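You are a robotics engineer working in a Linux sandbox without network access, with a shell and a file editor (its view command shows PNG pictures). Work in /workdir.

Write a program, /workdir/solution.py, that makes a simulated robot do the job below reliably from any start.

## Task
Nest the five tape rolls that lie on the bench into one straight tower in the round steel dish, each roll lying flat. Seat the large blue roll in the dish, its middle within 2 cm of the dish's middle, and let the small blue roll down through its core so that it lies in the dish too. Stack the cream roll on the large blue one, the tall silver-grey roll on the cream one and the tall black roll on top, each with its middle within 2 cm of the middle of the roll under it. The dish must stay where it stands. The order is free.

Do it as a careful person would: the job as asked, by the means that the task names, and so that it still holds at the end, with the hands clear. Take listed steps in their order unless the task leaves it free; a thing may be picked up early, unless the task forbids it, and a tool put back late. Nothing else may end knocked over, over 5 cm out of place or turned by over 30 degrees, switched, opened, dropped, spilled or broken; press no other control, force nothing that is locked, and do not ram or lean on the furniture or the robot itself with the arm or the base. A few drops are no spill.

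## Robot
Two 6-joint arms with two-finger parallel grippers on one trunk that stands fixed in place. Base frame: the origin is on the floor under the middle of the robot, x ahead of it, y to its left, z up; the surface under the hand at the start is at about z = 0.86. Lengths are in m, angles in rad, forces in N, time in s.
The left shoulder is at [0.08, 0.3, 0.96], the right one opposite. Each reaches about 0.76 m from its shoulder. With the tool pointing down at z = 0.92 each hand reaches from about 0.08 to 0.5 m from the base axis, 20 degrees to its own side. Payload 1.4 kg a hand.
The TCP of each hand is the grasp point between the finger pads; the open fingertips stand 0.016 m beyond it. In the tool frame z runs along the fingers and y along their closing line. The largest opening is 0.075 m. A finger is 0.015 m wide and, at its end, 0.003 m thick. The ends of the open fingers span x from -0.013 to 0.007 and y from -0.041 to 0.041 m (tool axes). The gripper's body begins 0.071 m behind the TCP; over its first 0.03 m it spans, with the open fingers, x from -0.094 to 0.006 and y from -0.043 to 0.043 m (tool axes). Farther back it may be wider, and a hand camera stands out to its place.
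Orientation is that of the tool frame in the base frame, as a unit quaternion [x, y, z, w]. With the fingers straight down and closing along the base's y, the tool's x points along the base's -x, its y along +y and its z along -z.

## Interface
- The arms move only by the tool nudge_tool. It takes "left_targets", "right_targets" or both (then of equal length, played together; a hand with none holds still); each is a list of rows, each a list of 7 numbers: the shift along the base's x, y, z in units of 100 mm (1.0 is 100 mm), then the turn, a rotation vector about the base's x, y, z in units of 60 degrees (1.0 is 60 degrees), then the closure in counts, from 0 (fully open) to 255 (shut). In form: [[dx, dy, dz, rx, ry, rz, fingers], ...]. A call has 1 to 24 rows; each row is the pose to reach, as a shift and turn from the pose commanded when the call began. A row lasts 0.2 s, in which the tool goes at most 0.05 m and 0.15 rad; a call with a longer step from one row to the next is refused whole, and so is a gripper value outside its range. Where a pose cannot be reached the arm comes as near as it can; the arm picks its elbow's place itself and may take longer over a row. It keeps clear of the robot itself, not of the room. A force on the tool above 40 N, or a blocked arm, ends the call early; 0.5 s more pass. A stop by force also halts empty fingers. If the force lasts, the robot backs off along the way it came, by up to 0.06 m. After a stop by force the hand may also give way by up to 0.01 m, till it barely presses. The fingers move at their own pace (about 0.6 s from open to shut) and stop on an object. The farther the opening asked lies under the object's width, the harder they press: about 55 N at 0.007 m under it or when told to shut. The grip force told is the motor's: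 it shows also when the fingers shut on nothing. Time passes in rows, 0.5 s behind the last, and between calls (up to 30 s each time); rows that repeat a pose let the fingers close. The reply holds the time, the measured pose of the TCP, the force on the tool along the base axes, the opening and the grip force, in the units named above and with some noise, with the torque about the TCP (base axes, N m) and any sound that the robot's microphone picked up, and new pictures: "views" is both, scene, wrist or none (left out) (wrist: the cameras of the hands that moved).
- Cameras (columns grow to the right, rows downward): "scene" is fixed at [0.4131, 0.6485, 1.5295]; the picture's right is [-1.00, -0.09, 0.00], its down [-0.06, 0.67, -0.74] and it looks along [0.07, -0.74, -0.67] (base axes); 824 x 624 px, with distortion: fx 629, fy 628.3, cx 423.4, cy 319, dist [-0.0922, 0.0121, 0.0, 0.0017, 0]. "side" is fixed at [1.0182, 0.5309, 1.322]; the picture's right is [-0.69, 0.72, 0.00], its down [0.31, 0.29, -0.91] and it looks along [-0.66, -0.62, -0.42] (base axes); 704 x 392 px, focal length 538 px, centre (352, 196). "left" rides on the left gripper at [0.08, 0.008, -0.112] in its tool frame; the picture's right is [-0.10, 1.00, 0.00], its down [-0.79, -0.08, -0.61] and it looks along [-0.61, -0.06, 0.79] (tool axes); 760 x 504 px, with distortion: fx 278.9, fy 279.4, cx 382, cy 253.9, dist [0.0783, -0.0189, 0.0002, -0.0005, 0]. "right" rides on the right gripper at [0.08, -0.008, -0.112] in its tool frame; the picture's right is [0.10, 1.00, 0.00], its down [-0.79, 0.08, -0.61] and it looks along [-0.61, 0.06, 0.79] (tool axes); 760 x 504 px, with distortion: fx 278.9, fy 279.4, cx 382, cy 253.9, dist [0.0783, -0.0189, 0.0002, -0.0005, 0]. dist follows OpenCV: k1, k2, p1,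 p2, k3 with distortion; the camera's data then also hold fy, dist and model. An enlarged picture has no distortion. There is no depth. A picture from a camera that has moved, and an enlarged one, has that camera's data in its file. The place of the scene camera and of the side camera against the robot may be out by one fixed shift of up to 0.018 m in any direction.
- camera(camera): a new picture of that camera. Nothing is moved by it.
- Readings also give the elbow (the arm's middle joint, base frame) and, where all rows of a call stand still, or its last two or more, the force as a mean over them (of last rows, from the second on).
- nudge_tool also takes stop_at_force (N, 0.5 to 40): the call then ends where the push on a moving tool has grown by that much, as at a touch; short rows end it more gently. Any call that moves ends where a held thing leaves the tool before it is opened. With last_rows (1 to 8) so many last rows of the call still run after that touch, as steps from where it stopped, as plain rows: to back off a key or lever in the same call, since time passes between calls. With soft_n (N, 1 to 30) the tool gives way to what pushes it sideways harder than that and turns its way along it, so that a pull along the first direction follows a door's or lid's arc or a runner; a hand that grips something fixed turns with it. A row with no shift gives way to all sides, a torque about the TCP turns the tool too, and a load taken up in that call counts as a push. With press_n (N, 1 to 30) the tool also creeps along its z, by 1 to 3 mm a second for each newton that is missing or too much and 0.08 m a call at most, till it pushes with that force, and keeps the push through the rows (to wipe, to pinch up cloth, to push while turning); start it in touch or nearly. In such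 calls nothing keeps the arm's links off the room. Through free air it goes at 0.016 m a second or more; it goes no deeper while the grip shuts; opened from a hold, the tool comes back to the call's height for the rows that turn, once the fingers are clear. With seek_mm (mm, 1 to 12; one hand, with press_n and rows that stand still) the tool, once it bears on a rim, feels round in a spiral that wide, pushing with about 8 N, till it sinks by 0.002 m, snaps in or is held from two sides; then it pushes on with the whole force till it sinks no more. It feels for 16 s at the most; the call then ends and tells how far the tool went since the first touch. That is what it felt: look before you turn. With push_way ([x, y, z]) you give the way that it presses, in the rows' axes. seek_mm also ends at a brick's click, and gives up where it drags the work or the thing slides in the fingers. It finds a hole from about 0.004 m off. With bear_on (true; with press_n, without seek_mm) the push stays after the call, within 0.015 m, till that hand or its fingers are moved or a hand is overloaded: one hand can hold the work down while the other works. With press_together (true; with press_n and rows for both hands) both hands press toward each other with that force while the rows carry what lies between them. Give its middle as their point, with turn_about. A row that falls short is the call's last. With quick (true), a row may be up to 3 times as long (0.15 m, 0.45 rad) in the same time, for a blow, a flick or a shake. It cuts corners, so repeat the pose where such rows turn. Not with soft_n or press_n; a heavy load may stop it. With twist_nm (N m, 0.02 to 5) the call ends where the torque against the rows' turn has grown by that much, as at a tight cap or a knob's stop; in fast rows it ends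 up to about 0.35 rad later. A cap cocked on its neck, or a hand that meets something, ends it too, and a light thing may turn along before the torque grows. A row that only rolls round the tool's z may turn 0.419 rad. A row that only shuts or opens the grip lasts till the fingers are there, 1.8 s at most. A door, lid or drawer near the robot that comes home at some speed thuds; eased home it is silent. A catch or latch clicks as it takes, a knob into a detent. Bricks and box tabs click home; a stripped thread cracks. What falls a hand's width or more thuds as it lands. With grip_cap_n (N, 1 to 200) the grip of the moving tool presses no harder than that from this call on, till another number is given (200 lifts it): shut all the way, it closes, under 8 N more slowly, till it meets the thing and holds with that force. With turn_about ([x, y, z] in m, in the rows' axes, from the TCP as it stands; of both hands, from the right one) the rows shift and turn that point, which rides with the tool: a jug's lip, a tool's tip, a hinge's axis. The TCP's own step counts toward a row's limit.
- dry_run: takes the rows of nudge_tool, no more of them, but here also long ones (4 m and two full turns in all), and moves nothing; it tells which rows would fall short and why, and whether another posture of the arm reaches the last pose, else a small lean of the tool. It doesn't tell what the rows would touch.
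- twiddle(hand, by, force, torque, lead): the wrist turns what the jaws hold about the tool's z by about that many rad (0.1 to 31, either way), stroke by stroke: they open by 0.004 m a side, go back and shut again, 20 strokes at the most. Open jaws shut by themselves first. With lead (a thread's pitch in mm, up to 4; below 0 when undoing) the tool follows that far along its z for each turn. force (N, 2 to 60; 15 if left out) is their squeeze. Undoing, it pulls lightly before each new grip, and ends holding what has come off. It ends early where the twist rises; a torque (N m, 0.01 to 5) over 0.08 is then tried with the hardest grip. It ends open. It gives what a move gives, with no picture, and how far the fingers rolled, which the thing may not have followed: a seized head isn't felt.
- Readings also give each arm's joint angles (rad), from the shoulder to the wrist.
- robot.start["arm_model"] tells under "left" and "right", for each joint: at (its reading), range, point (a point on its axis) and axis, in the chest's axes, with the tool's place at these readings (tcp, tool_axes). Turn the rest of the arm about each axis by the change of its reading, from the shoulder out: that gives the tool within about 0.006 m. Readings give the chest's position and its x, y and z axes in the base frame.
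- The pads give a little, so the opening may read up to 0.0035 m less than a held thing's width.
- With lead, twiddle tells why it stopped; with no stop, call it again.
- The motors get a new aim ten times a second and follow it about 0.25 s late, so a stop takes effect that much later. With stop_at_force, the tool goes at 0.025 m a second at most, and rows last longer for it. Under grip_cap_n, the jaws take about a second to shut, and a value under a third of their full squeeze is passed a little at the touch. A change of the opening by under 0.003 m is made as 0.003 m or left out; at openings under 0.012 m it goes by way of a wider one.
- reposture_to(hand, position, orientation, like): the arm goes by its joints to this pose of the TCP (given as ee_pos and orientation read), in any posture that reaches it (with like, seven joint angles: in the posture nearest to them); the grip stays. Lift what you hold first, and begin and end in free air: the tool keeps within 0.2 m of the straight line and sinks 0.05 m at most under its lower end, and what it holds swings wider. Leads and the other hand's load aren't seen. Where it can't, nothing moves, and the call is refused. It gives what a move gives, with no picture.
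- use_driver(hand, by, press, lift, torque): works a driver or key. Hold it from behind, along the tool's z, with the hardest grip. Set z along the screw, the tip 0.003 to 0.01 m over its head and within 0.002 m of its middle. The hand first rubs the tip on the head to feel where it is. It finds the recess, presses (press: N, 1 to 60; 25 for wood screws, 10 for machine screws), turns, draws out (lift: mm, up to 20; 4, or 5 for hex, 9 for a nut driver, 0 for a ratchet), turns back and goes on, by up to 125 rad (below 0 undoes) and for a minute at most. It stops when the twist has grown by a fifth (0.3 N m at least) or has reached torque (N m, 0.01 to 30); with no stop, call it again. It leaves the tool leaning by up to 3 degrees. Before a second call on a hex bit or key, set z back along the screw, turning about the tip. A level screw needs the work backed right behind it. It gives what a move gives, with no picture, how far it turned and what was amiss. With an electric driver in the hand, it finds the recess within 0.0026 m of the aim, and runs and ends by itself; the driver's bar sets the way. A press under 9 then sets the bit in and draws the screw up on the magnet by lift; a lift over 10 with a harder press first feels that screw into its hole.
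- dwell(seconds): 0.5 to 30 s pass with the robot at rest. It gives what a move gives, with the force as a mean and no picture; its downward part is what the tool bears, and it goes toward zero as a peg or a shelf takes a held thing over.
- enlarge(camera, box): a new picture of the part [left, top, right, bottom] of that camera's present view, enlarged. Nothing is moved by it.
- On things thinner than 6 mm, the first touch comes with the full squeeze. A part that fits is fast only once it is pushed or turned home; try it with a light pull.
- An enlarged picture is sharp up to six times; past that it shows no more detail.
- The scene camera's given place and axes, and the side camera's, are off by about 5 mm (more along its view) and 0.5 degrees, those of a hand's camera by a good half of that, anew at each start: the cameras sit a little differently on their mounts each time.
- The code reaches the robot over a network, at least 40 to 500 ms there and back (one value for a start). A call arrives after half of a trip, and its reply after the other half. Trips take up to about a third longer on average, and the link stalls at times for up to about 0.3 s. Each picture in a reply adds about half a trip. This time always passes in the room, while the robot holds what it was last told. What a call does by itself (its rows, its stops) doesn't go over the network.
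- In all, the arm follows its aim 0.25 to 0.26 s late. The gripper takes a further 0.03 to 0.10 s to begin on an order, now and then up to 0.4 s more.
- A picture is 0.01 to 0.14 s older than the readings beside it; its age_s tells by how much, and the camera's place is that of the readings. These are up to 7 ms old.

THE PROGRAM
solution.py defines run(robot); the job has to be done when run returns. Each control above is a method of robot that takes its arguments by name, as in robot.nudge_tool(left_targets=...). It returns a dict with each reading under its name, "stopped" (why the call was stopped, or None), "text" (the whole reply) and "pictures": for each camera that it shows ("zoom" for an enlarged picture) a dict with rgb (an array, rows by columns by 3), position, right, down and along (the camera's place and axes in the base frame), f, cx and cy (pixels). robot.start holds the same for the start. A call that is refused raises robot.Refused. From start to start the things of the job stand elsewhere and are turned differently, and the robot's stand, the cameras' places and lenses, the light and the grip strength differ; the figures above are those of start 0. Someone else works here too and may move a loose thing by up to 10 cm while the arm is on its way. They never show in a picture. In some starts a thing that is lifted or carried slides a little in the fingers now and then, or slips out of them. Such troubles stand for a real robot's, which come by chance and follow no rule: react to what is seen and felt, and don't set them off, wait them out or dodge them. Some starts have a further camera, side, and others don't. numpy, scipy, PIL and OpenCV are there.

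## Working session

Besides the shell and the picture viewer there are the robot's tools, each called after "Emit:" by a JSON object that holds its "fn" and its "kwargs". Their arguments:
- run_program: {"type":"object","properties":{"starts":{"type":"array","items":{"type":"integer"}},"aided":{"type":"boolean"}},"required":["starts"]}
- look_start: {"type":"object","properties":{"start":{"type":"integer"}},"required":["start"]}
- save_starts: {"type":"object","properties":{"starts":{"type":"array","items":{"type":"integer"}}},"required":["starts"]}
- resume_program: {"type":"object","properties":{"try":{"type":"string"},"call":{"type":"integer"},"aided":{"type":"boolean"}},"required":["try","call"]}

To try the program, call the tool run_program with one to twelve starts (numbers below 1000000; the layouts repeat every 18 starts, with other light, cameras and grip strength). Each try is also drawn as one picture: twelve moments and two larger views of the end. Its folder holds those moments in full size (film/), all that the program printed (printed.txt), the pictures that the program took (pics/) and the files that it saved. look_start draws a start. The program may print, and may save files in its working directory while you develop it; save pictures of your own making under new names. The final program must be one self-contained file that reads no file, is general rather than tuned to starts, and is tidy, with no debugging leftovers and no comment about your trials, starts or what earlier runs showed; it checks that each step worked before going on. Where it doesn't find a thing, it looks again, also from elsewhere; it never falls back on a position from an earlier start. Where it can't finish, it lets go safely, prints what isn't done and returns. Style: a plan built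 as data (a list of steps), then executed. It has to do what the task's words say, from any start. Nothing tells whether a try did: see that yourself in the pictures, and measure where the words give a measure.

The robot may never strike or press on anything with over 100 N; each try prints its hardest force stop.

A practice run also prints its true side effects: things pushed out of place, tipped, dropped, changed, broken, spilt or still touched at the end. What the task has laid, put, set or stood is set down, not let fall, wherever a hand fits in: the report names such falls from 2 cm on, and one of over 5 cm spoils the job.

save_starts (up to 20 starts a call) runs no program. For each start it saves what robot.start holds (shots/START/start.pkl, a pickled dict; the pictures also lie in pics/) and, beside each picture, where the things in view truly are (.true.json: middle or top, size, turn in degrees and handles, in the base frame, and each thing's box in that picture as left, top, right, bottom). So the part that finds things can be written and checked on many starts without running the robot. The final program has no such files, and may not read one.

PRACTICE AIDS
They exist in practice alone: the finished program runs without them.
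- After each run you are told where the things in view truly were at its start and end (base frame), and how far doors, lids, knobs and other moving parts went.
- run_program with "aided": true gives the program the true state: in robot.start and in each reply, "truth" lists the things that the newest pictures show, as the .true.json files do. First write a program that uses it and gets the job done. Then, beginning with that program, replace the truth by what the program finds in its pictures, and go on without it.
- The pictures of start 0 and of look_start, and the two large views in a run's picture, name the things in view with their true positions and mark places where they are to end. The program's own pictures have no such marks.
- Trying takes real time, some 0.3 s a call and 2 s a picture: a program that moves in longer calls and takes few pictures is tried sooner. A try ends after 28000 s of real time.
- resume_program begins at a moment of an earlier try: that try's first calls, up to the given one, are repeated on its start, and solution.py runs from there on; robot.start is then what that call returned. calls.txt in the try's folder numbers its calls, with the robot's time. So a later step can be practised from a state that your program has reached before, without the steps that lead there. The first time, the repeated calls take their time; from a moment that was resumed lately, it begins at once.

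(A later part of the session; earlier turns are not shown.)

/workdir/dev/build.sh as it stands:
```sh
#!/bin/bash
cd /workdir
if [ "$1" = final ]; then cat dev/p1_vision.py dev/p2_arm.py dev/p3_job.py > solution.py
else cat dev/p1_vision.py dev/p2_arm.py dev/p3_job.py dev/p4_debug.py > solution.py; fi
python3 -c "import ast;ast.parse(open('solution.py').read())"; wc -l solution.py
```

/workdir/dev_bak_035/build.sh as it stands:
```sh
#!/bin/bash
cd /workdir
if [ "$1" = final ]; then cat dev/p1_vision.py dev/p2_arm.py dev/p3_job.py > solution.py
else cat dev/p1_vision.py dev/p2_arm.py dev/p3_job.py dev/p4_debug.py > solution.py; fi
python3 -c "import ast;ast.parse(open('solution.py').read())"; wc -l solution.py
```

```bash
cd /workdir && cat dev/p5_fault.py dev/p6_noside.py dev/p7_blind.py && cat dev/p2_arm.py
```

```text
# ======================= FAULT INJECTION (practice only) =======================
_put0 = Job.put
def _put(self, arm, step):
    if 'rng' not in _D:
        _D['rng'] = np.random.default_rng(int(abs(np.sum(self.robot.start['pictures']['scene']['position'])) * 1e4) + _FSEED)
        _D['victim'] = (BLUE, CREAM, CREAM, GREY)[_D['rng'].integers(4)]
    if step.roll is _D['victim']:
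        _D['victim'] = None
        goal = seat(step, self.places[step.base])
        heading = self.heading_for(arm, arm.roll, arm.hold, goal)
        off = _D['rng'].uniform(0.02, 0.075)
        there = goal.shifted(off * unit((arm.load.top - goal.top) * [1, 1, 0]) + (0.04 + step.inside * step.base.height) * UP)
        self.travel(arm, pose_for(arm.hold, there, heading))
        _log('FAULT', _key(step.roll), _mm(off)); print('FAULT', _key(step.roll), _mm(off))
        roll, arm.roll = arm.roll, None
        arm.set_gap(arm.gap + 0.008); arm.set_gap(0); arm.roll = roll
        raise Trouble('injected drop')
    return _put0(self, arm, step)
Job.put = _put
_FSEED = 0
_ex = Survey.examine
def _ex2(self, view, camera, roll, guess):
    if 'blind' not in _D: _D['blind'] = THINGS[1 + int(abs(self.robot.start['pictures']['scene']['f']) * 10) % 5]; print('BLIND', _key(_D['blind']))
    if camera and roll is _D['blind'] and not self.last: return
    return _ex(self, view, camera, roll, guess)
Survey.examine = _ex2
_run1 = run
def run(robot):
    robot.start['pictures'].pop('side', None)
    _run1(robot)


_run1 = run
def run(robot):
    robot.start['pictures'].pop('side', None)
    _run1(robot)
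ROUNDS = 10


ROUNDS = 10
_ex = Survey.examine
def _ex2(self, view, camera, roll, guess):
    if camera and guess is not None and not (DISH in self.found and across(guess.top - self.found[DISH].top) < 0.04): return
    return _ex(self, view, camera, roll, guess)
Survey.examine = _ex2


# -------------------------------------------------------------------- the arms

FULL_GAP = 0.075


class Arm:
    """One arm.  Its pose is the reading, put right by what its camera has seen of things on the map."""

    def __init__(self, robot, name):
        self.robot, self.name = robot, name
        self.twist = Rot.identity()     # from the tool as read to the tool as it is
        self.bias = np.zeros(3)         # from the map to the readings
        self.oriented = False           # whether it has learnt these two
        self.closure = 0
        self.roll = self.hold = None    # what it carries, and where that is in the tool frame
        self.take_readings(robot.start)
        self.aim = self.reading.position[2]     # the height it was last told
        joints = np.array(robot.start["arm_model"][name]["point"]) + robot.start["chest position"]
        self.base = joints[0] * [1, 1, 0]
        self.shoulder = across(joints[1] - joints[0]), joints[1][2]
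        self.rest = Pose(self.base + [0.19, 0, BENCH_Z + 0.11], pointing(0, 0.2))
        self.links = np.linalg.norm(joints[3] - joints[1]), np.linalg.norm(joints[4] - joints[3])

    def take_readings(self, reply):
        self.reading = Pose(np.array(reply[f"{self.name}_ee_pos"]), Rot.from_quat(reply[f"{self.name}_orientation"]))
        self.gap, self.elbow = reply[f"{self.name}_finger_gap"], np.array(reply[f"{self.name}_elbow"])

    @property
    def pose(self):
        return Pose(self.reading.position - self.bias, self.reading.rotation * self.twist)

    @property
    def load(self):
        """The place of the carried roll."""
        return self.pose.to_base(self.hold)

    @property
    def pinching(self):
        return self.gap > 0.005

    @property
    def slump(self):
        """How far the tool may sink on its way, once friction and what it bears on no longer hold it up."""
        return max(self.reading.position[2] - self.aim + 0.012 + (self.roll.sag if self.roll else 0), 0)

    def heading(self, point):
        return np.arctan2(*(point - self.base)[1::-1])

    def spare_reach(self, pose):
        """How far a pose is within the arm's reach (m); an angle to a joint's end counts a tenth."""
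        tool = (pose.rotation * self.twist.inv()).as_matrix()
        wrist = pose.position + self.bias + tool @ [-0.044, 0, -0.1663] - self.base
        ahead = unit(wrist * [1, 1, 0])
        forward, upward = tool[:, 2] @ ahead, tool[2, 2]
        droop = np.pi - np.arctan2(forward, -upward)
        out = across(wrist) - 0.074 * np.sin(droop) - self.shoulder[0]
        up = wrist[2] - 0.074 * np.cos(droop) - self.shoulder[1]
        upper, fore = self.links
        span = np.hypot(out, up)
        bend = np.arccos(np.clip((span ** 2 + fore ** 2 - upper ** 2) / (2 * span * fore), -1, 1))
        flex = droop - np.arctan2(out, up) - bend
        spin = np.arccos(np.clip(tool[:, 0] @ (np.cos(droop) * ahead - np.sin(droop) * UP), -1, 1))
        angles = 1.77 - flex, 1.29 + flex, 2.05 - spin, np.hypot(forward, upward) - 0.2
        return min(upper + fore - span, span - 0.15, 0.1 * min(angles))

    def within_reach(self, pose, margin=0.003):
        """The pose, drawn back toward the shoulder if it is too far off."""
        lift = (self.aim - self.reading.position[2]) * UP
        back = unit((self.base - pose.position) * [1, 1, 0]) * 0.002
        for _ in range(40):
            here, nearer = (self.spare_reach(pose.shifted(shift)) for shift in (lift, lift + back))
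            if here > margin or nearer < here + 0.0002:
                break
            pose = pose.shifted(back)
        return pose

    def follow(self, poses, pace=0.03, look=False):
        """Move through the poses, by pace (m) a row at most; with look, return the hand camera's view."""
        path = [self.pose]
        for pose in poses:
            last = path[-1]
            rows = max(np.linalg.norm(pose.position - last.position) / pace,
                       (pose.rotation * last.rotation.inv()).magnitude() / min(0.12, 6 * pace))
            rows = max(1, int(np.ceil(rows)))
            path += [last.towards(pose, k / rows) for k in range(1, rows + 1)]
        path[-1:] = [path[-2].towards(path[-1], share) for share in (0.6, 0.9, 1, 1)]
        for k in range(0, len(path) - 1, 24):
            start, last_call = path[k], k + 25 >= len(path)
            rows = [[*map(float, (pose.position - start.position) * 10),
                     *map(float, (pose.rotation * start.rotation.inv()).as_rotvec() * 3 / np.pi), self.closure]
                    for pose in path[k + 1:k + 25]]
            reply = self.robot.nudge_tool(**{f"{self.name}_targets": rows},
                                          views="wrist" if look and last_call else "none")
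            self.take_readings(reply)
            self.aim = self.reading.position[2] if reply["stopped"] else self.aim + rows[-1][2] / 10
            if reply["stopped"]:
                raise Trouble(f"the {self.name} arm was stopped: {reply['stopped']}")
            if self.roll and not self.pinching:
                raise Trouble(f"the {self.roll.name} left the fingers")
            if across(self.pose.position - path[k + len(rows)].position) > 0.05:
                raise Trouble(f"the {self.name} arm fell short")
        return self.view(reply["pictures"][self.name]) if look else None

    def move(self, pose, pace=0.012):
        """A short, slow move, as far as the reach allows; returns the hand camera's view."""
        return self.follow([self.within_reach(pose)], pace, look=True)

    def look(self):
        """Let the arm come to rest; returns the hand camera's view."""
        return self.follow([self.pose] * 3, look=True)

    def bed(self):
        """Go on down by little steps till something bears the load."""
        for _ in range(4):
            before = self.pose
            self.follow([before.shifted(-0.008 * UP)], pace=0.004)
            if before.position[2] - self.pose.position[2] < 0.005:
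                break

    def rise(self, height):
        """Go straight up, drawing back only from where the reach ends."""
        start = self.pose
        self.follow([self.within_reach(start.shifted(z * UP)) for z in np.linspace(0, height, 7)[1:]], pace=0.012)

    def set_gap(self, gap):
        self.closure = int(np.clip(round(255 * (1 - gap / FULL_GAP)), 0, 255))
        self.follow([self.pose] * 2)

    def view(self, picture):
        view = View(picture)
        view.carry(self.reading, self.pose)
        return view.without([self.pose.points(part) for part in hand_parts(self.gap)])

    def level_by(self, view, place):
        """Learn the tool's true lean from a thing that lies level; puts the view and the thing's place right."""
        before = self.pose
        self.twist = self.reading.rotation.inv() * turn_onto(place.axis, UP) * before.rotation
        view.carry(before, self.pose)
        return Place(self.pose.to_base(before.to_tool(place)).top, UP)

    def bulk(self):
        """Corners of the convex parts of the whole arm."""
        wrist = self.pose.points([[-0.044, 0, -0.24], [-0.044, 0, -0.15]])
        joints = [self.base + self.shoulder[1] * UP, self.elbow, *wrist]
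        cube = np.array(list(product((-0.04, 0.04), repeat=3)))
        links = [np.vstack([start + cube, end + cube]) for start, end in zip(joints, joints[1:])]
        return links + [self.pose.points(part) for part in hand_parts(self.gap) + [CAMERA]]

    def body(self):
        """Points all over the hand and its load, in the tool frame."""
        points = hand_points(self.gap)
        return np.vstack([points, self.hold.rims(self.roll)]) if self.roll else points


def wall_pinch(roll, pitch, side):
    """Where a roll is in the tool frame when the fingers, at that pitch, pinch its wall squarely."""
    sin, cos = np.sin(pitch), np.cos(pitch)
    depth = min(roll.pinch, 0.62 * roll.bore / np.tan(pitch))
    corner = 0.016 * sin - 0.006 * cos
    back = corner - depth * np.tan(pitch)
    front = corner + 0.012 * cos + max(depth - 0.012 * sin, 0) * max(np.tan(np.radians(42) - pitch), 0)
    inner = np.sqrt(max(roll.bore ** 2 - ((front - back) / 2) ** 2, 0))
    top = np.array([(front + back) / 2, side * (roll.radius + inner) / 2, depth - 0.016 * cos - 0.006 * sin])
    return Pose(np.zeros(3), pointing(0, pitch)).to_tool(Place(top, UP))


def pose_for(hold, place, heading):
    """The tool's pose, facing a heading, at which what it holds comes to a place."""
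    rotation = turn_onto(hold.axis, -UP)
    facing = np.cross(rotation.apply([0, 1, 0]), UP)
    rotation = Rot.from_euler("z", -np.arctan2(facing[1], facing[0])) * rotation
    rotation = turn_onto(UP, place.axis) * pointing(heading, 0) * rotation
    return Pose(place.top - rotation.apply(hold.top), rotation)


def slantwise(pose):
    """The direction between straight up and back along the fingers."""
    return unit(1.5 * UP - pose.rotation.apply(UP))
```

```bash
cd /workdir && cat dev/p1_vision.py
```

```text
"""Nest five tape rolls into one tower in the steel dish.

Things are found by fitting their known circles to the edges in a picture: first
in the fixed cameras, then from close by in the camera of the working hand.  A
roll is pinched by its wall, with the tool pitched forward as far as the reach
demands, and is steered onto its seat by what the hand camera sees of both.
After each move the bench is surveyed afresh, and the first step of PLAN that
doesn't hold is taken next, so a roll that slipped or was moved is taken again.
"""
from contextlib import suppress
from copy import copy
from dataclasses import dataclass, replace
from functools import cache
from itertools import combinations, product

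import cv2
import numpy as np
from scipy.spatial.transform import Rotation as Rot

UP = np.array([0.0, 0.0, 1.0])
BENCH_Z = 0.86
WORK_AREA = ((0.28, 0.82), (-0.62, 0.62))


# ------------------------------------------------------------------ the things

@dataclass(frozen=True)
class Shape:
    """A roll or the dish.  Colours are ranges relative to the bench's colour."""
    name: str
    radius: float
    height: float
    bore: float             # inner radius, at the bottom
    light: tuple
    warmth: tuple
    core: float = 0.0       # outer radius of a roll's cardboard core
    pinch: float = 0.0      # how deep the fingers take a roll's wall
    sag: float = 0.0        # how much lower the arm hangs with the roll than without
    flare: float = 0.0      # how much the inner radius grows up to the rim
    foot: float = 0.0       # height of the dish's floor over the bench
    sunk: bool = False      # a roll whose side is hidden in the dish, or the dish with its floor hidden

    @property
    def wall(self):
        return self.radius - self.bore


DISH = Shape("dish", 0.075, 0.029, 0.0635, (-1.5, 0.5), (-0.85, -0.45), flare=0.006, foot=0.013)
BLUE = Shape("large blue roll", 0.056, 0.025, 0.038, (-2.0, 0.3), (-2.2, -1.05), 0.041, 0.016)
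SMALL = Shape("small blue roll", 0.031, 0.019, 0.0173, (-2.0, 0.3), (-2.2, -1.05), 0.0204, 0.012)
CREAM = Shape("cream roll", 0.056, 0.025, 0.038, (-0.3, 0.8), (-0.66, -0.45), 0.041, 0.016)
GREY = Shape("silver-grey roll", 0.0575, 0.048, 0.038, (-0.3, 0.8), (-0.85, -0.6), 0.041, 0.023, 0.015)
BLACK = Shape("black roll", 0.0575, 0.048, 0.038, (-2.0, -0.25), (-0.95, -0.5), 0.041, 0.023, 0.015)
THINGS = (DISH, BLUE, SMALL, CREAM, GREY, BLACK)


@dataclass(frozen=True)
class Step:
    """Put a roll on its base, or down inside it onto the dish's floor."""
    roll: Shape
    base: Shape
    inside: bool = False


PLAN = [
    Step(BLUE, DISH, inside=True),
    Step(SMALL, BLUE, inside=True),
    Step(CREAM, BLUE),
    Step(GREY, CREAM),
    Step(BLACK, GREY),
]


class Trouble(Exception):
    """Something didn't go as expected; the step has to be tried afresh."""


# -------------------------------------------------------------------- geometry

def unit(v):
    return v / np.maximum(np.linalg.norm(v, axis=-1, keepdims=True), 1e-9)


def across(v):
    """Length of the level part of a vector."""
    return np.hypot(v[..., 0], v[..., 1])


def turn_onto(a, b):
    """The smallest rotation that takes direction a to direction b."""
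    hinge = np.cross(a, b)
    return Rot.from_rotvec(unit(hinge) * np.arctan2(np.linalg.norm(hinge), a @ b))


def spokes(axes, count):
    """Unit vectors evenly round an axis, or round each of many."""
    axes = axes[..., None, :]
    first = unit(np.cross(axes, [0.6, 0.77, 0.2]))
    angles = np.linspace(0, 2 * np.pi, count, endpoint=False)[:, None]
    return np.cos(angles) * first + np.sin(angles) * np.cross(axes, first)


@dataclass(frozen=True)
class Place:
    """Where a round thing is: the middle of its top, and its axis."""
    top: np.ndarray
    axis: np.ndarray

    @property
    def tilt(self):
        return np.arccos(min(abs(self.axis[2]), 1.0))

    def shifted(self, shift):
        return Place(self.top + shift, self.axis)

    def rims(self, shape):
        """Points round the upper and the lower outer edge."""
        rim = self.top + shape.radius * spokes(self.axis, 24)
        return np.vstack([rim, rim - shape.height * self.axis])


@dataclass(frozen=True)
class Pose:
    """A pose of the tool."""
    position: np.ndarray
    rotation: Rot

    def shifted(self, shift):
        return Pose(self.position + shift, self.rotation)

    def points(self, local):
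        return self.position + self.rotation.apply(local)

    def to_base(self, place):
        return Place(self.points(place.top), self.rotation.apply(place.axis))

    def to_tool(self, place):
        back = self.rotation.inv()
        return Place(back.apply(place.top - self.position), back.apply(place.axis))

    def towards(self, other, share):
        turn = (other.rotation * self.rotation.inv()).as_rotvec()
        return Pose(self.position + share * (other.position - self.position),
                    Rot.from_rotvec(share * turn) * self.rotation)


def pointing(heading, pitch):
    """The tool pitched from straight down toward a heading, its jaws closing level."""
    return Rot.from_euler("ZY", [heading, np.pi - pitch])


def slab(z, xs, ys):
    return [(x, y, z) for x in xs for y in ys]


CAMERA = slab(-0.105, (0.07, 0.088), (-0.02, 0.02)) + slab(-0.125, (0.03, 0.1), (-0.02, 0.02))


def hand_parts(gap):
    """Corners of the convex parts of a hand, in the tool frame."""
    parts = []
    for side in (-1, 1):
        face = side * gap / 2
        tip = slab(0.016, (-0.007, 0.006), (face, face + side * 0.003))
        neck = slab(-0.014, (-0.033, 0.006), (face, face + side * 0.008))
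        root = slab(-0.062, (-0.09, 0.006), (face, face + side * 0.029))
        parts += [tip + neck, neck + root]
    for near, far, xs, half in ((-0.062, -0.1, (-0.094, 0.006), max(0.047, gap / 2 + 0.029)),
                                (-0.1, -0.16, (-0.075, -0.013), 0.032)):
        parts.append(slab(near, xs, (-half, half)) + slab(far, xs, (-half, half)))
    return [np.array(part) for part in parts]


def hand_points(gap):
    """Points all over a hand with its camera and wrist, in the tool frame."""
    shares = np.linspace(0, 1, 5)[:, None, None]
    edges = [(part[:4] + shares * (part[4:] - part[:4])).reshape(-1, 3) for part in hand_parts(gap)]
    wrist = slab(-0.2, (-0.12, -0.01), (-0.04, 0.04)) + slab(-0.27, (-0.08, 0.0), (-0.04, 0.04))
    return np.vstack(edges + [CAMERA, wrist])


def clearances(points, places):
    """How near the points come to the bench and to the wall of each of the things."""
    nearest = [points[:, 2].min() - BENCH_Z]
    for shape, place in places.items():
        height = (points - place.top) @ place.axis
        radius = np.linalg.norm(points - place.top - height[:, None] * place.axis, axis=1)
        inner = shape.bore + shape.flare * np.clip(1 + height / shape.height, 0, 1)
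        beside = np.maximum(inner - radius, radius - shape.radius)
        beyond = np.maximum(height, -height - shape.height - shape.foot)
        nearest.append(np.maximum(beside, beyond).min())
    return np.array(nearest)


# ---------------------------------------------------------------------- vision

RIM, CORE, BORE, WALL, FLOOR = range(5)


class View:
    """A picture with its camera, its tones (light, warmth) and its edges."""
    BINS = 8

    def __init__(self, picture, shrink=1, bench=None):
        self.origin = np.array(picture["position"], float)
        self.axes = np.array([picture[k] for k in ("right", "down", "along")], float)
        self.focal = np.array([picture["f"], picture.get("fy", picture["f"])]) / shrink
        self.centre = np.array([picture["cx"], picture["cy"]]) / shrink - 0.5
        self.dist = np.array(picture.get("dist", np.zeros(5)), float)
        rgb = cv2.resize(picture["rgb"].astype(np.float32), None, fx=1 / shrink, fy=1 / shrink,
                         interpolation=cv2.INTER_AREA)
        red, green, blue = cv2.split(np.log(cv2.GaussianBlur(rgb, (0, 0), 0.7) + 20))
        self.tone = cv2.merge([(red + green + blue) / 3, red - blue])
        self.size = np.array(red.shape[::-1])
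        self.hidden = np.zeros(red.shape, np.uint8)
        self.bench = self.bench_tone() if bench is None else bench
        self.edge_gaps = self.distances_to_edges()

    def bench_tone(self):
        tones = self.tone[::4, ::4].reshape(-1, 2)
        warm = tones[tones[:, 1] > np.percentile(tones[:, 1], 97) - 0.25]
        return np.array([np.percentile(warm[:, 0], 65), np.median(warm[:, 1])])

    def distances_to_edges(self):
        """For each of a few directions, how far a pixel is from an edge that runs that way."""
        dx, dy = (cv2.Sobel(self.tone, cv2.CV_32F, *order) * 125 for order in ((1, 0), (0, 1)))
        by_warmth = np.diff(dx ** 2 + dy ** 2)[..., 0] > 0
        dx, dy = (np.where(by_warmth, d[..., 1], d[..., 0]) for d in (dx, dy))
        edges = cv2.Canny(dx.astype(np.int16), dy.astype(np.int16), 18, 36, L2gradient=True) > 0
        xx, xy, yy = (cv2.GaussianBlur(moment, (0, 0), 3) for moment in (dx * dx, dx * dy, dy * dy))
        edges &= (np.hypot(xx - yy, 2 * xy) > 0.6 * (xx + yy)) | (np.hypot(dx, dy) > 100)    # not grain
        way = np.arctan2(dy, dx) / np.pi * self.BINS + self.BINS / 2
        blanks = [~edges | (np.abs((way - k) % self.BINS - self.BINS / 2) > 0.95) for k in range(self.BINS)]
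        return np.array([cv2.distanceTransform(b.astype(np.uint8), cv2.DIST_L2, 3) for b in blanks])

    def carry(self, old, new):
        """Move the camera as if it rode on a tool that goes from one pose to another."""
        turn = new.rotation * old.rotation.inv()
        self.origin, self.axes = new.position + turn.apply(self.origin - old.position), turn.apply(self.axes)

    def project(self, points):
        local = (points - self.origin) @ self.axes.T
        x, y = np.moveaxis(local[..., :2] / np.maximum(local[..., 2:], 1e-3), -1, 0)
        k1, k2, p1, p2, k3 = self.dist
        r2 = np.minimum(x * x + y * y, 3.0)
        gain = 1 + r2 * (k1 + r2 * (k2 + r2 * k3)) + 2 * (p1 * y + p2 * x)
        return np.stack([x * gain + p2 * r2, y * gain + p1 * r2], -1) * self.focal + self.centre

    def pixels(self, uv):
        """Whole columns and rows, and whether the picture has a clear sight of each."""
        inside = ((uv > 2) & (uv < self.size - 3)).all(-1)
        u, v = np.moveaxis(np.rint(np.clip(uv, 0, self.size - 1)).astype(int), -1, 0)
        return u, v, inside & (self.hidden[v, u] == 0)

    def at_height(self, point, z):
        """The point slid along the line of sight to a height."""
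        return self.origin + (point - self.origin) * (z - self.origin[2]) / (point - self.origin)[2]

    def tones_along(self, uv, ways, steps):
        u, v = np.moveaxis(uv[:, None] + steps[:, None] * ways[:, None], -1, 0).astype(np.float32)
        return cv2.remap(self.tone, u, v, cv2.INTER_LINEAR, borderMode=cv2.BORDER_REPLICATE)

    def without(self, bodies):
        """The view with what lies behind some convex bodies masked out."""
        view = copy(self)
        view.hidden = self.hidden.copy()
        for corners in bodies:
            hull = cv2.convexHull(np.clip(self.project(corners), -3000, 3000).astype(np.int32))
            cv2.fillConvexPoly(view.hidden, hull, 1)
            cv2.polylines(view.hidden, [hull], True, 1, 9)
        return view


@dataclass(frozen=True)
class Outline:
    """Samples of a shape's edges, for each of many places."""
    points: np.ndarray
    pixels: np.ndarray
    normals: np.ndarray     # in the picture
    lengths: np.ndarray     # in the picture, of the piece that a sample stands for
    kinds: np.ndarray
    facing: np.ndarray      # whether the shape itself lets the camera see it

    def __getitem__(self, index):
        return Outline(*(values[index] for values in vars(self).values()))


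def outline(view, shape, tops, axes, count):
    tops, axes = tops[:, None], axes[:, None]
    rise = ((view.origin - tops) * axes).sum(-1, keepdims=True)
    level = view.origin - tops - rise * axes
    away = np.linalg.norm(level, axis=-1, keepdims=True)
    front = unit(level + 1e-9)
    side = np.cross(axes, front)
    near = np.arccos(shape.radius / np.maximum(away, shape.radius))
    full = np.linspace(-np.pi, np.pi, count, endpoint=False)[None, :, None]

    def arc(radius, drop, angles, kind, facing):
        radial = radius * (np.cos(angles) * front + np.sin(angles) * side)
        pitch = np.ptp(angles, axis=1, keepdims=True) / max(angles.shape[1] - 1, 1)
        return tops + radial - drop * axes, np.cross(axes, radial) * pitch, kind, facing

    parts = [arc(shape.radius, 0, full, RIM, (rise > 0.04 * away) | (np.abs(full) < near))]
    if shape.core:
        parts += [arc(r, 0, full, kind, rise > 0.12 * away) for r, kind in ((shape.core, CORE), (shape.bore, BORE))]
    elif not shape.sunk:
        share = shape.height / np.maximum(rise + shape.height, shape.height)
        exits = np.abs((1 - share) * shape.bore * np.exp(1j * full) + share * away)
        parts.append(arc(shape.bore, shape.height, full, FLOOR, exits < shape.bore + shape.flare))
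    if shape.core and not shape.sunk:
        angles = np.linspace(-0.95, 0.95, count // 2)[None, :, None] * near
        parts.append(arc(shape.radius, shape.height, angles, WALL, near > 0.3))
        drops = np.linspace(0.15, 0.85, max(2, round(count * shape.height / 0.4)))[None, :, None] * shape.height
        for sign in (-1, 1):
            points = arc(shape.radius, drops, sign * near, WALL, None)[0]
            parts.append((points, sign * axes * shape.height / drops.size, WALL, near > 0.6))
    points = np.concatenate([p for p, _, _, _ in parts], 1)
    pieces = np.concatenate([np.broadcast_to(t, p.shape) for p, t, _, _ in parts], 1)
    kinds = np.concatenate([np.full(p.shape[:2], k) for p, _, k, _ in parts], 1)
    facing = np.concatenate([np.broadcast_to(f[..., 0], p.shape[:2]) for p, _, _, f in parts], 1)
    pixels = view.project(points)
    along = (view.project(points + 0.01 * pieces) - pixels) / 0.01
    return Outline(points, pixels, unit(along)[..., ::-1] * [-1, 1], across(along), kinds, facing)


def colour_match(view, shape, tops, axes):
    """How much of the top face has the shape's colour; full marks where it isn't in sight."""
    ring = tops[:, None] + spokes(axes, 16) * (max(shape.core, shape.bore) + shape.radius) / 2
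    u, v, shown = view.pixels(view.project(ring))
    shown &= (unit(view.origin - tops) * axes).sum(-1, keepdims=True) > 0.15
    tone = view.tone[v, u] - view.bench
    low, high = np.array([shape.light, shape.warmth]).T
    miss = np.maximum(np.maximum(low - tone, tone - high), 0) / [0.3, 0.12]
    return ((np.exp(-0.5 * (miss ** 2).sum(-1)) * shown).sum(1) + 0.5) / (shown.sum(1) + 0.5)


def rough_match(view, shape, tops, axes, slack):
    """How well each of many places explains the picture, edges counting within slack pixels."""
    scores = []
    for k in range(0, len(tops), 2000):
        some = tops[k:k + 2000], axes[k:k + 2000]
        line = outline(view, shape, *some, 24)
        u, v, clear = view.pixels(line.pixels)
        ways = np.rint(np.arctan2(line.normals[..., 1], line.normals[..., 0]) / np.pi * view.BINS).astype(int)
        shown = line.facing & clear
        hits = np.exp(-0.5 * (view.edge_gaps[ways % view.BINS, v, u] / slack) ** 2) * shown
        edges = hits.sum(1) / (0.7 * shown.sum(1) + 0.3 * line.facing.sum(1) + 2)
        scores.append(edges * (0.5 + colour_match(view, shape, *some)))
    return np.concatenate(scores)


def edge_offsets(view, shape, line, reach):
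    """How far along its normal each outline point is from a fitting edge, and whether there is one."""
    steps = np.arange(-reach - 1, reach + 1.01, 0.5)
    profile = view.tones_along(line.pixels, line.normals, steps)
    light, warmth = np.moveaxis(profile[:, 2:] - profile[:, :-2], -1, 0)
    cooler = np.maximum(-warmth, 0)
    strength = np.select([line.kinds[:, None] == CORE, line.kinds[:, None] == BORE],
                         [np.hypot(np.maximum(-light, 0) * (shape.light[0] < -1), cooler),
                          np.hypot(np.maximum(light, 0), cooler * (light > -0.02))],
                         np.hypot(light, warmth))
    steps, middle = steps[2:-2], strength[:, 1:-1]
    peaks = (middle >= strength[:, :-2]) & (middle > strength[:, 2:]) & (middle > 0.015)
    best = (peaks * middle / (middle + 0.06) * np.exp(-(steps / reach) ** 2)).argmax(1)
    rows = np.arange(len(best))
    a, b, c = (strength[rows, best + k] for k in range(3))
    return steps[best] + 0.25 * (a - c) / np.minimum(a - 2 * b + c, -1e-6), peaks[rows, best]


@dataclass(frozen=True)
class Fit:
    place: Place
    edges: float    # share of the outline in sight that lies on edges
    colour: float
    length: float   # of the outline in sight, in radii

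    @property
    def merit(self):
        return (self.edges - 0.45) * self.length * (0.5 + self.colour) / 1.5

    @property
    def sure(self):
        return self.edges > 0.67 and self.merit > 0.6


def judge(view, shape, place):
    """How well a shape at a place explains the picture: the tone should change across its outline, not along it."""
    line = outline(view, shape, place.top[None], place.axis[None], 96)[0]
    line = line[line.facing & view.pixels(line.pixels)[2]]
    if len(line.pixels) < 20:
        return Fit(place, 0.0, 0.0, 0.0)
    over, along = ((np.diff(view.tones_along(line.pixels, way, np.array([-0.5, 0.5])), axis=1) ** 2).sum((1, 2))
                   for way in (line.normals, line.normals[:, ::-1] * [-1, 1]))
    edges = np.average(over / (over + 8 * along + 0.015 ** 2), weights=line.lengths)
    length = line.lengths.sum() * ((place.top - view.origin) @ view.axes[2]) / view.focal[0] / shape.radius
    return Fit(place, edges, colour_match(view, shape, place.top[None], place.axis[None])[0], length)


def refine(view, shape, start, expected, spread, lean):
    """Pull the outline onto the picture's edges, by robust least squares held near what is expected."""
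    top, axis = start.top, start.axis
    stiffness = 1 / np.r_[spread * np.ones(3), lean, lean] ** 2
    size = shape.radius * view.focal[0] / np.linalg.norm(top - view.origin)
    for reach in np.geomspace(np.clip(size / 12, 4, 10), 1.5, 6):
        line = outline(view, shape, top[None], axis[None], 96)[0]
        line = line[line.facing & view.pixels(line.pixels)[2]]
        if len(line.pixels) < 20:
            break
        offsets, found = edge_offsets(view, shape, line, reach)
        hinges = spokes(axis, 4)[:2]
        motions = list(np.eye(3)) + [np.cross(hinge, line.points - top) for hinge in hinges]
        jacobian = np.stack([((view.project(line.points + 1e-5 * motion) - line.pixels) * line.normals).sum(1) / 1e-5
                             for motion in motions], 1)
        pull = np.r_[expected.top - top, hinges @ np.cross(axis, expected.axis)]
        step = np.zeros(5)
        for scale in reach / np.array([1, 2, 3, 3]):
            weights = 0.15 * found / (scale + (offsets - jacobian @ step) ** 2 / scale) ** 2
            step = np.linalg.solve(jacobian.T @ (jacobian * weights[:, None]) + np.diag(stiffness),
                                   jacobian.T @ (weights * offsets) + stiffness * pull)
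        top, axis = top + step[:3], Rot.from_rotvec(step[3:] @ hinges).apply(axis)
    return judge(view, shape, Place(top, axis))


def leaders(tops, scores, count, apart, share=1):
    """The best-scoring candidates, with no more than share of them close together."""
    chosen = []
    for k in np.argsort(-scores)[:1000]:
        if len(chosen) < count and (np.linalg.norm(tops[chosen] - tops[k], axis=1) < apart).sum() < share:
            chosen.append(k)
    return chosen


def clashes(shape, tops, axes, places):
    """Whether a roll at each of many places would run through one of about its size that is known to be there."""
    clash = np.zeros(len(tops), bool)
    for other, place in places.items():
        if abs(other.radius - shape.radius) < 0.01:
            offsets = tops - axes * shape.height / 2 - place.top + place.axis * other.height / 2
            clash |= ((np.abs(offsets @ place.axis) < (shape.height + other.height) / 2 - 0.016)
                      & (np.linalg.norm(np.cross(offsets, place.axis), axis=1) < shape.radius))
    return clash


def locate(view, shape, expected, spread, lean, taken=None):
    """Search for a shape within spread (m) and lean (rad) of where it is expected, but not in places taken."""
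    def scores(slack):
        return rough_match(view, shape, tops, axes, slack) * ~clashes(shape, tops, axes, taken or {})

    rng = np.random.default_rng(0)
    count = int(np.clip(4e6 * np.max(spread) ** 2 * max(1, 12 * lean), 300, 60000))
    tops = expected.top + rng.uniform(-1, 1, (count, 3)) * spread
    axes = unit(expected.axis + rng.uniform(-1, 1, (count, 3)) * lean)
    distance = np.linalg.norm(expected.top - view.origin)
    pixel = distance / view.focal[0]
    for slack in (6, 4, 2.5):
        best = leaders(tops, scores(slack), 30, 0.4 * shape.radius, 10)
        noise = rng.normal(size=(3, len(best), 40, 3)) * (np.arange(40) > 0)[:, None]
        stride = 0.6 * slack * pixel
        depth = min(stride * distance / shape.radius, np.min(spread) / 2)
        sight = unit(tops[best, None] - view.origin)
        tops = (tops[best, None] + stride * noise[0] + depth * noise[1, ..., :1] * sight).reshape(-1, 3)
        axes = unit(axes[best, None] + min(stride / shape.radius, lean / 3) * noise[2]).reshape(-1, 3)
    best = leaders(tops, scores(1.5), 4, 3 * pixel)
    starts = [expected] + [Place(tops[k], axes[k]) for k in best]
    fits = [refine(view, shape, start, expected, spread, lean) for start in starts]
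    near = [fit for fit in fits if (np.abs(fit.place.top - expected.top) < 1.5 * spread + 0.004).all()]
    return max(near + [Fit(expected, 0.0, 0.0, 0.0)], key=lambda fit: fit.merit)


def scan_bench(view, shape):
    """The likeliest places of a shape that lies flat anywhere on the bench, the best first."""
    x, y = np.meshgrid(*(np.arange(low, high, 0.006) for low, high in WORK_AREA))
    tops = np.column_stack([x.ravel(), y.ravel(), np.full(x.size, BENCH_Z + shape.foot + shape.height)])
    axes = np.tile(UP, (len(tops), 1))
    keep = (colour_match(view, shape, tops, axes) > 0.3) & view.pixels(view.project(tops))[2]
    if not keep.any():
        return []
    tops = tops[keep]
    starts = [Place(tops[k], UP) for k in leaders(tops, rough_match(view, shape, tops, axes[keep], 2), 6, 0.02)]
    return sorted((refine(view, shape, start, start, 0.012, 0.02) for start in starts), key=lambda fit: -fit.merit)


def assign(view, shapes, taken):
    """Share out the likely places on the bench among the shapes, so that none overlaps another or one taken."""
    def merit(fits):
        places = [*taken.items(), *((shape, fit.place) for shape, fit in zip(shapes, fits) if fit)]
        clash = any(across(p.top - q.top) < a.radius + b.radius - 0.02 and b not in taken
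                    for (a, p), (b, q) in combinations(places, 2))
        return -1 if clash else sum(fit.merit - 0.5 for fit in fits if fit)

    best = max(product(*(scan_bench(view, shape)[:3] + [None] for shape in shapes)), key=merit)
    return {shape: fit.place for shape, fit in zip(shapes, best) if fit}
```

```bash
cd /workdir && mkdir -p dev_bak_037 && cp dev/*.py dev/build.sh dev_bak_037/ && dev/build.sh && cat dev/p5_fault.py >> solution.py && echo "ROUNDS = 14" >> solution.py && python3 -c "import ast;ast.parse(open('solution.py').read())" && tail -5 solution.py; ls runs | tail -8; cat dev/dig.py
```

```text
1316 solution.py
_run1 = run
def run(robot):
    robot.start['pictures'].pop('side', None)
    _run1(robot)
ROUNDS = 14
035_start81
035_start88
036_start67
036_start81
036_start86
036_start88
037_start67
037_start88
"""digest of a run's log: routes, weak fits, release heights, forces"""
import sys,re,glob
for run in sys.argv[1:]:
  for d in sorted(glob.glob('/workdir/runs/'+run)):
    L=open(d+'/log.txt').read().split('\n'); out=[]; F=0; lastT=None; ctx=''; cur=None
    for l in L:
        w=l.split()
        if len(w)<2: continue
        if w[1].isupper(): ctx=w[1]
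        if w[1]=='ROUTE': cur=w[2]
        if w[1]=='->' and 'pitch' in l: out.append('| %s %s %s%s'%(w[0],cur,w[2][0],w[4]))
        m=re.search(r' F(\d+) ',l)
        if m and int(m[1])>=16: out.append('F%s@%s'%(m[1],w[0]))
        m=re.search(r'fit#(\d+) (\S+) e(\S+) c(\S+) m(\S+) (OK|NO) d \[(.*?)\]',l)
        if m:
            e,c,mer=map(float,m.group(3,4,5)); dd=[abs(int(x)) for x in m[7].split()]
            if ctx=="CAME_ALONG": pass
            elif m[6]=="NO" or e<0.70 or mer<1.2 or c<0.35: out.append('%s#%s(%s %s e%.2f c%.1f m%.1f)'%(m[6],m[1],ctx[:4].lower(),m[2],e,c,mer))
            elif ctx=='LET_DOWN' and max(dd)>4: out.append('jump#%s(%s %s)'%(m[1],m[2],m[7]))
        if w[1]=='LET_DOWN': n0=int(w[0])
        if w[1]=='RELEASE' and int(w[0])-n0>8: out.append('[down %d calls]'%(int(w[0])-n0))
        if w[1]=='TRUE' and (int(re.findall(r'-?\d+',w[2]+' 0 0')[1])>4 or w[4]!='n1'): out.append(' '.join(w[2:]))
        if w[1]=='TROUBLE': out.append('!!%s %s'%(w[0],' '.join(w[2:])[:70]))
        if 'Traceback' in l: out.append('!!!!TRACEBACK')
    print(d.split('/')[-1],' '.join(out))
```

Emit:
{"fn": "run_program", "kwargs": {"starts": [33,39], "aided": true}}

```text
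start 33: the program ran to its end; ended at 491 s after 213 calls; force stops 0; side effects: none; picture: runs/038_start33/film.png
truly, at the start (base frame, m): masking tape middle [0.491, -0.175, 0.872], turned 6.0 degrees; screw dish middle [0.471, 0.006, 0.881], turned 69.0 degrees; insulating tape middle [0.644, -0.048, 0.869], turned -29.0 degrees; masking tape middle [0.482, 0.179, 0.872], turned 90.0 degrees; duct tape middle [0.548, 0.342, 0.884], turned -82.0 degrees; duct tape middle [0.684, -0.396, 0.884], turned 21.0 degrees; sponge middle [0.71, 0.33, 0.876]; wire basket middle [0.535, 0.59, 0.897], turned -90.0 degrees; drip tray middle [0.535, 0.59, 0.868], turned -90.0 degrees; drive pulley middle [0.7, 0.135, 0.867], turned -90.0 degrees; brass gear middle [0.73, 0.19, 0.866], turned -90.0 degrees; 3 x 10 mm flange screw middle [0.735, -0.173, 0.863], turned 41.0 degrees; push rivet middle [0.724, -0.144, 0.863], turned -37.0 degrees; 3 x 8 mm flange screw middle [0.724, -0.132, 0.863], turned 158.0 degrees; bath start key middle [0.698, 0.515, 0.901], slid to -0.0 (shut 0.0, open 0.002); 3 x 6 mm countersunk screw middle [0.698, -0.073, 0.862], turned 124.0 degrees
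truly, at the end (base frame, m): masking tape middle [0.474, 0.001, 0.886], turned 0.0 degrees; screw dish middle [0.471, 0.006, 0.881], turned 70.0 degrees; insulating tape middle [0.469, 0.007, 0.883], turned -7.0 degrees; masking tape middle [0.472, 0.0, 0.911], turned 82.0 degrees; duct tape middle [0.471, 0.003, 0.948], turned -123.0 degrees; duct tape middle [0.473, 0.007, 0.996], turned 94.0 degrees; wire basket middle [0.535, 0.59, 0.897], turned -90.0 degrees; drip tray middle [0.535, 0.59, 0.868], turned -90.0 degrees
truly, parts that move: bath start key slides from 0 (shut) to 2 (open) mm: -0 at the start, -0 to -0 on the way, -0 at the end; bath lid turns from 0 (shut) to 100 (open) degrees: -0 at the start, -0 to -0 on the way, -0 at the end; bath timer turns from -45 (shut) to 45 (open) degrees: 0 at the start, 0 to 0 on the way, 0 at the end; joint yoke turns from -40 (shut) to 40 (open) degrees: 2.2 at the start, 2.2 to 2.2 on the way, 2.2 at the end; input selector turns from -55 (shut) to 55 (open) degrees: -55 at the start, -55 to -55 on the way, -55 at the end; test key slides from 0 (shut) to 2 (open) mm: -0 at the start, -0 to -0 on the way, -0 at the end; volume knob turns from -135 (shut) to 135 (open) degrees: -135 at the start, -135 to -135 on the way, -135 at the end
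BLIND large
FAULT large [69]
Setback: injected drop.
The tower stands in the dish.

start 39: the program ran to its end; ended at 511 s after 219 calls; force stops 0; side effects: none; picture: runs/038_start39/film.png
truly, at the start (base frame, m): masking tape middle [0.511, -0.157, 0.872], turned 46.0 degrees; screw dish middle [0.542, 0.09, 0.881], turned -135.0 degrees; insulating tape middle [0.666, -0.198, 0.869], turned -105.0 degrees; masking tape middle [0.502, 0.315, 0.872], turned -18.0 degrees; duct tape middle [0.66, 0.33, 0.884], turned -90.0 degrees; duct tape middle [0.592, -0.315, 0.884], turned 8.0 degrees; sponge middle [0.76, 0.38, 0.876]; drive pulley middle [0.75, 0.185, 0.867], turned -90.0 degrees; felt oil applicator middle [0.53, -0.66, 0.886], turned -90.0 degrees; wire basket middle [0.585, 0.64, 0.897], turned -90.0 degrees; drip tray middle [0.585, 0.64, 0.868], turned -90.0 degrees; brass gear middle [0.78, 0.24, 0.866], turned -90.0 degrees; stripped tape transport middle [0.765, 0.1, 0.868], turned -87.0 degrees; 3 x 10 mm flange screw middle [0.785, -0.123, 0.863], turned 41.0 degrees; 3 x 8 mm tapping screw middle [0.767, -0.084, 0.862], turned 15.0 degrees; push rivet middle [0.774, -0.094, 0.863], turned -37.0 degrees
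truly, at the end (base frame, m): masking tape middle [0.54, 0.094, 0.886], turned 49.0 degrees; screw dish middle [0.542, 0.09, 0.881], turned -135.0 degrees; insulating tape middle [0.547, 0.091, 0.883], turned -72.0 degrees; masking tape middle [0.543, 0.076, 0.911], turned -43.0 degrees; duct tape middle [0.544, 0.076, 0.948], turned -162.0 degrees; duct tape middle [0.545, 0.082, 0.996], turned 65.0 degrees
truly, parts that move: input selector turns from -55 (shut) to 55 (open) degrees: -55 at the start, -55 to -55 on the way, -55 at the end; bath start key slides from 0 (shut) to 2 (open) mm: -0 at the start, -0 to -0 on the way, -0 at the end; volume knob turns from -135 (shut) to 135 (open) degrees: -135 at the start, -135 to -135 on the way, -135 at the end; joint cross turns from -40 (shut) to 40 (open) degrees: -30.9 at the start, -30.9 to -30.9 on the way, -30.9 at the end; bath lid turns from 0 (shut) to 100 (open) degrees: -0 at the start, -0 to -0 on the way, -0 at the end; bath timer turns from -45 (shut) to 45 (open) degrees: 0 at the start, 0 to 0 on the way, 0 at the end
BLIND black
FAULT silve [53]
Setback: injected drop.
The tower stands in the dish.
```

```bash
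cd /workdir && python3 dev/dig.py '038_*' | cut -c1-1500; grep -n "FAULT" runs/038_start39/log.txt; cat dev/p4_debug.py
```

```text
038_start33 NO#11(surv black e0.62 c1.0 m1.8) OK#17(surv dish e0.92 c1.0 m0.9) NO#23(surv black e0.52 c1.0 m0.9) NO#30(surv black e0.54 c0.5 m1.1) | 32 large r30 !!47 injected drop NO#49(surv large e0.64 c0.8 m2.9) | 57 large r30 | 91 small r50 NO#90(let_ small e0.57 c1.0 m0.7) | 127 cream l30 | 157 silve l30 | 185 black r45 jump#143(black -0 -1 10) jump#145(black -0 -0 10) jump#147(black -0 0 10)
038_start39 NO#7(surv dish e0.64 c0.6 m1.2) NO#27(surv black e0.48 c0.3 m0.3) OK#33(surv dish e0.87 c1.0 m0.8) NO#38(surv dish e0.00 c0.0 m-0.0) | 36 large r40 | 72 small r45 | 109 cream l35 | 139 silve l45 !!154 injected drop OK#108(surv dish* e0.80 c0.5 m0.9) NO#111(surv silve e0.00 c0.0 m-0.0) | 162 silve l35 | 191 black r55
266:152 FAULT silve [53]


# ======================= DEBUG WRAPPER (not in the final file) =======================
import pickle as _pk, time as _tm, traceback as _tb, os as _os
np.set_printoptions(suppress=True, precision=1, linewidth=220)
_ORDER = [BLUE, DISH, SMALL, CREAM, GREY, BLACK]
_D = dict(truth={}, n=0, calls=0, t=0.0)
_LOGF = []
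def _log(*a):
    _LOGF.append('%d ' % _D['calls'] + ' '.join(str(x) for x in a))
def _mm(v): return '[' + ' '.join('%.0f' % x for x in np.atleast_1d(v) * 1000) + ']'
def _key(shape): return shape.name.split()[0][:5]
class _Proxy:
    def __init__(s, robot):
        s._r = robot; s.start = robot.start; s.Refused = robot.Refused; s._note(robot.start)
    def _note(s, r):
        _D['t'] = r.get('t', _D['t'])
        for t in r.get('truth') or []:
            sz = t.get('size', [0, 0, 0]); nm = t['name']
            if nm in ('masking tape', 'screw dish', 'insulating tape', 'duct tape'):
                _D.setdefault('seen', []).append(t)
        if r.get('truth'):
            _D['truth'] = [t for t in r['truth'] if t['name'] in ('masking tape', 'screw dish', 'insulating tape', 'duct tape')]
    def __getattr__(s, k):
        f = getattr(s._r, k)
        def call(**kw):
            r = f(**kw); _D['calls'] += 1; s._note(r)
            for h in ('left', 'right'):
                if h + '_targets' in kw:
                    row = kw[h + '_targets'][-1]; p = np.array(r[h + '_ee_pos'])
                    moved = p - _D.get(h, np.array(s.start[h + '_ee_pos']))
                    notes = [l for l in r['text'].split('\n') if not l.startswith(('left_', 'right_', 'chest', 't:')) and 'allow a turn' not in l and 'picture' not in l.lower()]
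                    _log('  move', h[0], len(kw[h + '_targets']), 'ask', _mm(np.array(row[:3]) / 10), 'got', _mm(moved), 'z%.0f' % (p[2] * 1000), 'F%.0f' % np.linalg.norm(r[h + '_force']), 'gap %.1f/%d' % (r[h + '_finger_gap'] * 1000, row[6]), r['stopped'] or '', ' '.join(notes)[:200])
                    _D[h] = p
            return r
        return call
def _true_of(shape, near):
    nm = {'large': 'masking tape', 'cream': 'masking tape', 'dish': 'screw dish', 'small': 'insulating tape'}.get(_key(shape), 'duct tape')
    c = [t for t in _D['truth'] if t['name'] == nm] if _D['truth'] else []
    if not c: return None
    tops = [np.array(t['centre']) + [0, 0, (shape.height + shape.foot) / 2] for t in c]
    k = int(np.argmin([np.linalg.norm(p - near) for p in tops]))
    return tops[k], c[k]['tilt']
_locate, _Vinit = locate, View.__init__
def _vinit(self, picture, shrink=1, bench=None):
    _Vinit(self, picture, shrink, bench); self._rgb = cv2.resize(picture['rgb'], tuple(int(v) for v in self.size), interpolation=cv2.INTER_AREA)
View.__init__ = _vinit
def locate(view, shape, expected, spread, lean, *a, **k):
    t0 = _tm.process_time(); fit = _locate(view, shape, expected, spread, lean, *a, **k); _D['n'] += 1
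    tr = _true_of(shape, fit.place.top)
    _log('  fit#%d' % _D['n'], _key(shape) + ('*' if shape.sunk else ''), 'e%.2f c%.1f m%.1f' % (fit.edges, fit.colour, fit.merit), 'OK' if fit.sure else 'NO', 'd', _mm(fit.place.top - expected.top), 'ax', np.degrees(fit.place.axis[:2]),
         ('err %s T%s t%s' % (_mm(fit.place.top - tr[0]), _mm(tr[0]), tr[1])) if tr else '')
    im = view._rgb[:, :, ::-1].copy(); im[view.hidden > 0] = im[view.hidden > 0] // 2 + np.uint8([0, 0, 20])
    L = outline(view, shape, fit.place.top[None], fit.place.axis[None], 64)[0]; uv, seen = L.pixels, L.facing
    for u in uv[seen & view.pixels(uv)[2]]: cv2.circle(im, (int(round(u[0])), int(round(u[1]))), 1, (0, 255, 0) if fit.sure else (0, 0, 255), -1)
    _os.makedirs('fits', exist_ok=True); cv2.imwrite('fits/%03d.jpg' % _D['n'], im, [1, 88])
    v = copy(view); v.edge_gaps = v.tone = None
    _pk.dump(dict(rgb=cv2.imencode('.png', view._rgb)[1], hidden=cv2.imencode('.png', view.hidden)[1], origin=view.origin, axes=view.axes, focal=view.focal, centre=view.centre, dist=view.dist, bench=view.bench,
                  shape=shape.name, sunk=shape.sunk, expected=(expected.top, expected.axis), spread=spread, lean=lean, fit=(fit.place.top, fit.place.axis, fit.edges, fit.colour, fit.length), true=tr), open('fits/%03d.pkl' % _D['n'], 'wb')) if _SAVE else None
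    return fit
_SAVE = True
def _wrap(cls, name):
    f = getattr(cls, name)
    def g(self, *a, **k):
        if name not in ('sight_load', 'park'): _log(name.upper(), *[(_key(x) if isinstance(x, Shape) else _key(x.roll) if isinstance(x, Step) else x.name if isinstance(x, Arm) else round(float(x), 4) if isinstance(x, float) else '') for x in a])
        if name == 'release': _D['goal'] = a[1]
        r = f(self, *a, **k)
        if name == 'route' and r.arm: _log('   ->', r.arm.name, 'pitch %.0f' % np.degrees(np.arccos(-r.hold.axis[2])), 'hold', _mm(r.hold.top), 'effort', _mm(r.effort), 'to', _mm(r.goal.top))
        if name == 'take_bearings': _log('   -> bias', _mm(a[0].bias), 'twist', np.degrees(a[0].twist.as_rotvec()))
        if name == 'sight_load': _LOGF[-1] += ' hold %s %s' % (_mm(a[0].hold.top), np.degrees([np.arctan2(-a[0].hold.axis[0], -a[0].hold.axis[2]), a[0].hold.axis[1]]))
        if name == 'came_along': _log('   -> CLINGS' if r else '   -> stays')
        if name == 'survey': _log('   ->', {_key(s): _mm(p.top) for s, p in self.places.items()})
        return r
    setattr(cls, name, g)
for _n in ('survey', 'take_bearings', 'route', 'pick', 'put', 'let_down', 'release', 'park', 'sight_load', 'clear_hands', 'put_down', 'came_along'):
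    if hasattr(Job, _n): _wrap(Job, _n)
_bed = Arm.bed
def _bed2(self):
    def true():
        tr = _true_of(self.roll, self.load.top)
        return ('%.0f' % ((tr[0][2] - _D['goal'].top[2]) * 1000), tr[1], tr[0]) if tr else ('?', '?', np.zeros(3))
    a = true(); n = _D['calls']; _bed(self); n = _D['calls'] - n
    if _D['truth']:
        self.robot.camera(camera=self.name); b = true()
        _log('TRUE', 'drop%s>%s' % (a[0], b[0]), 't%s>%s' % (a[1], b[1]), 'n%d' % n, 'slid%.0f' % (1000 * across(a[2] - b[2])))
Arm.bed = _bed2
_Tinit = Trouble.__init__
def _tinit(self, *a): _Tinit(self, *a); _log('TROUBLE', *a)
Trouble.__init__ = _tinit
_run = run
def run(robot):
    try:
        _run(_Proxy(robot))
    except Exception:
        _log(_tb.format_exc()); print(_tb.format_exc()[-700:])
    open('log.txt', 'w').write('\n'.join(_LOGF) + '\n')
```

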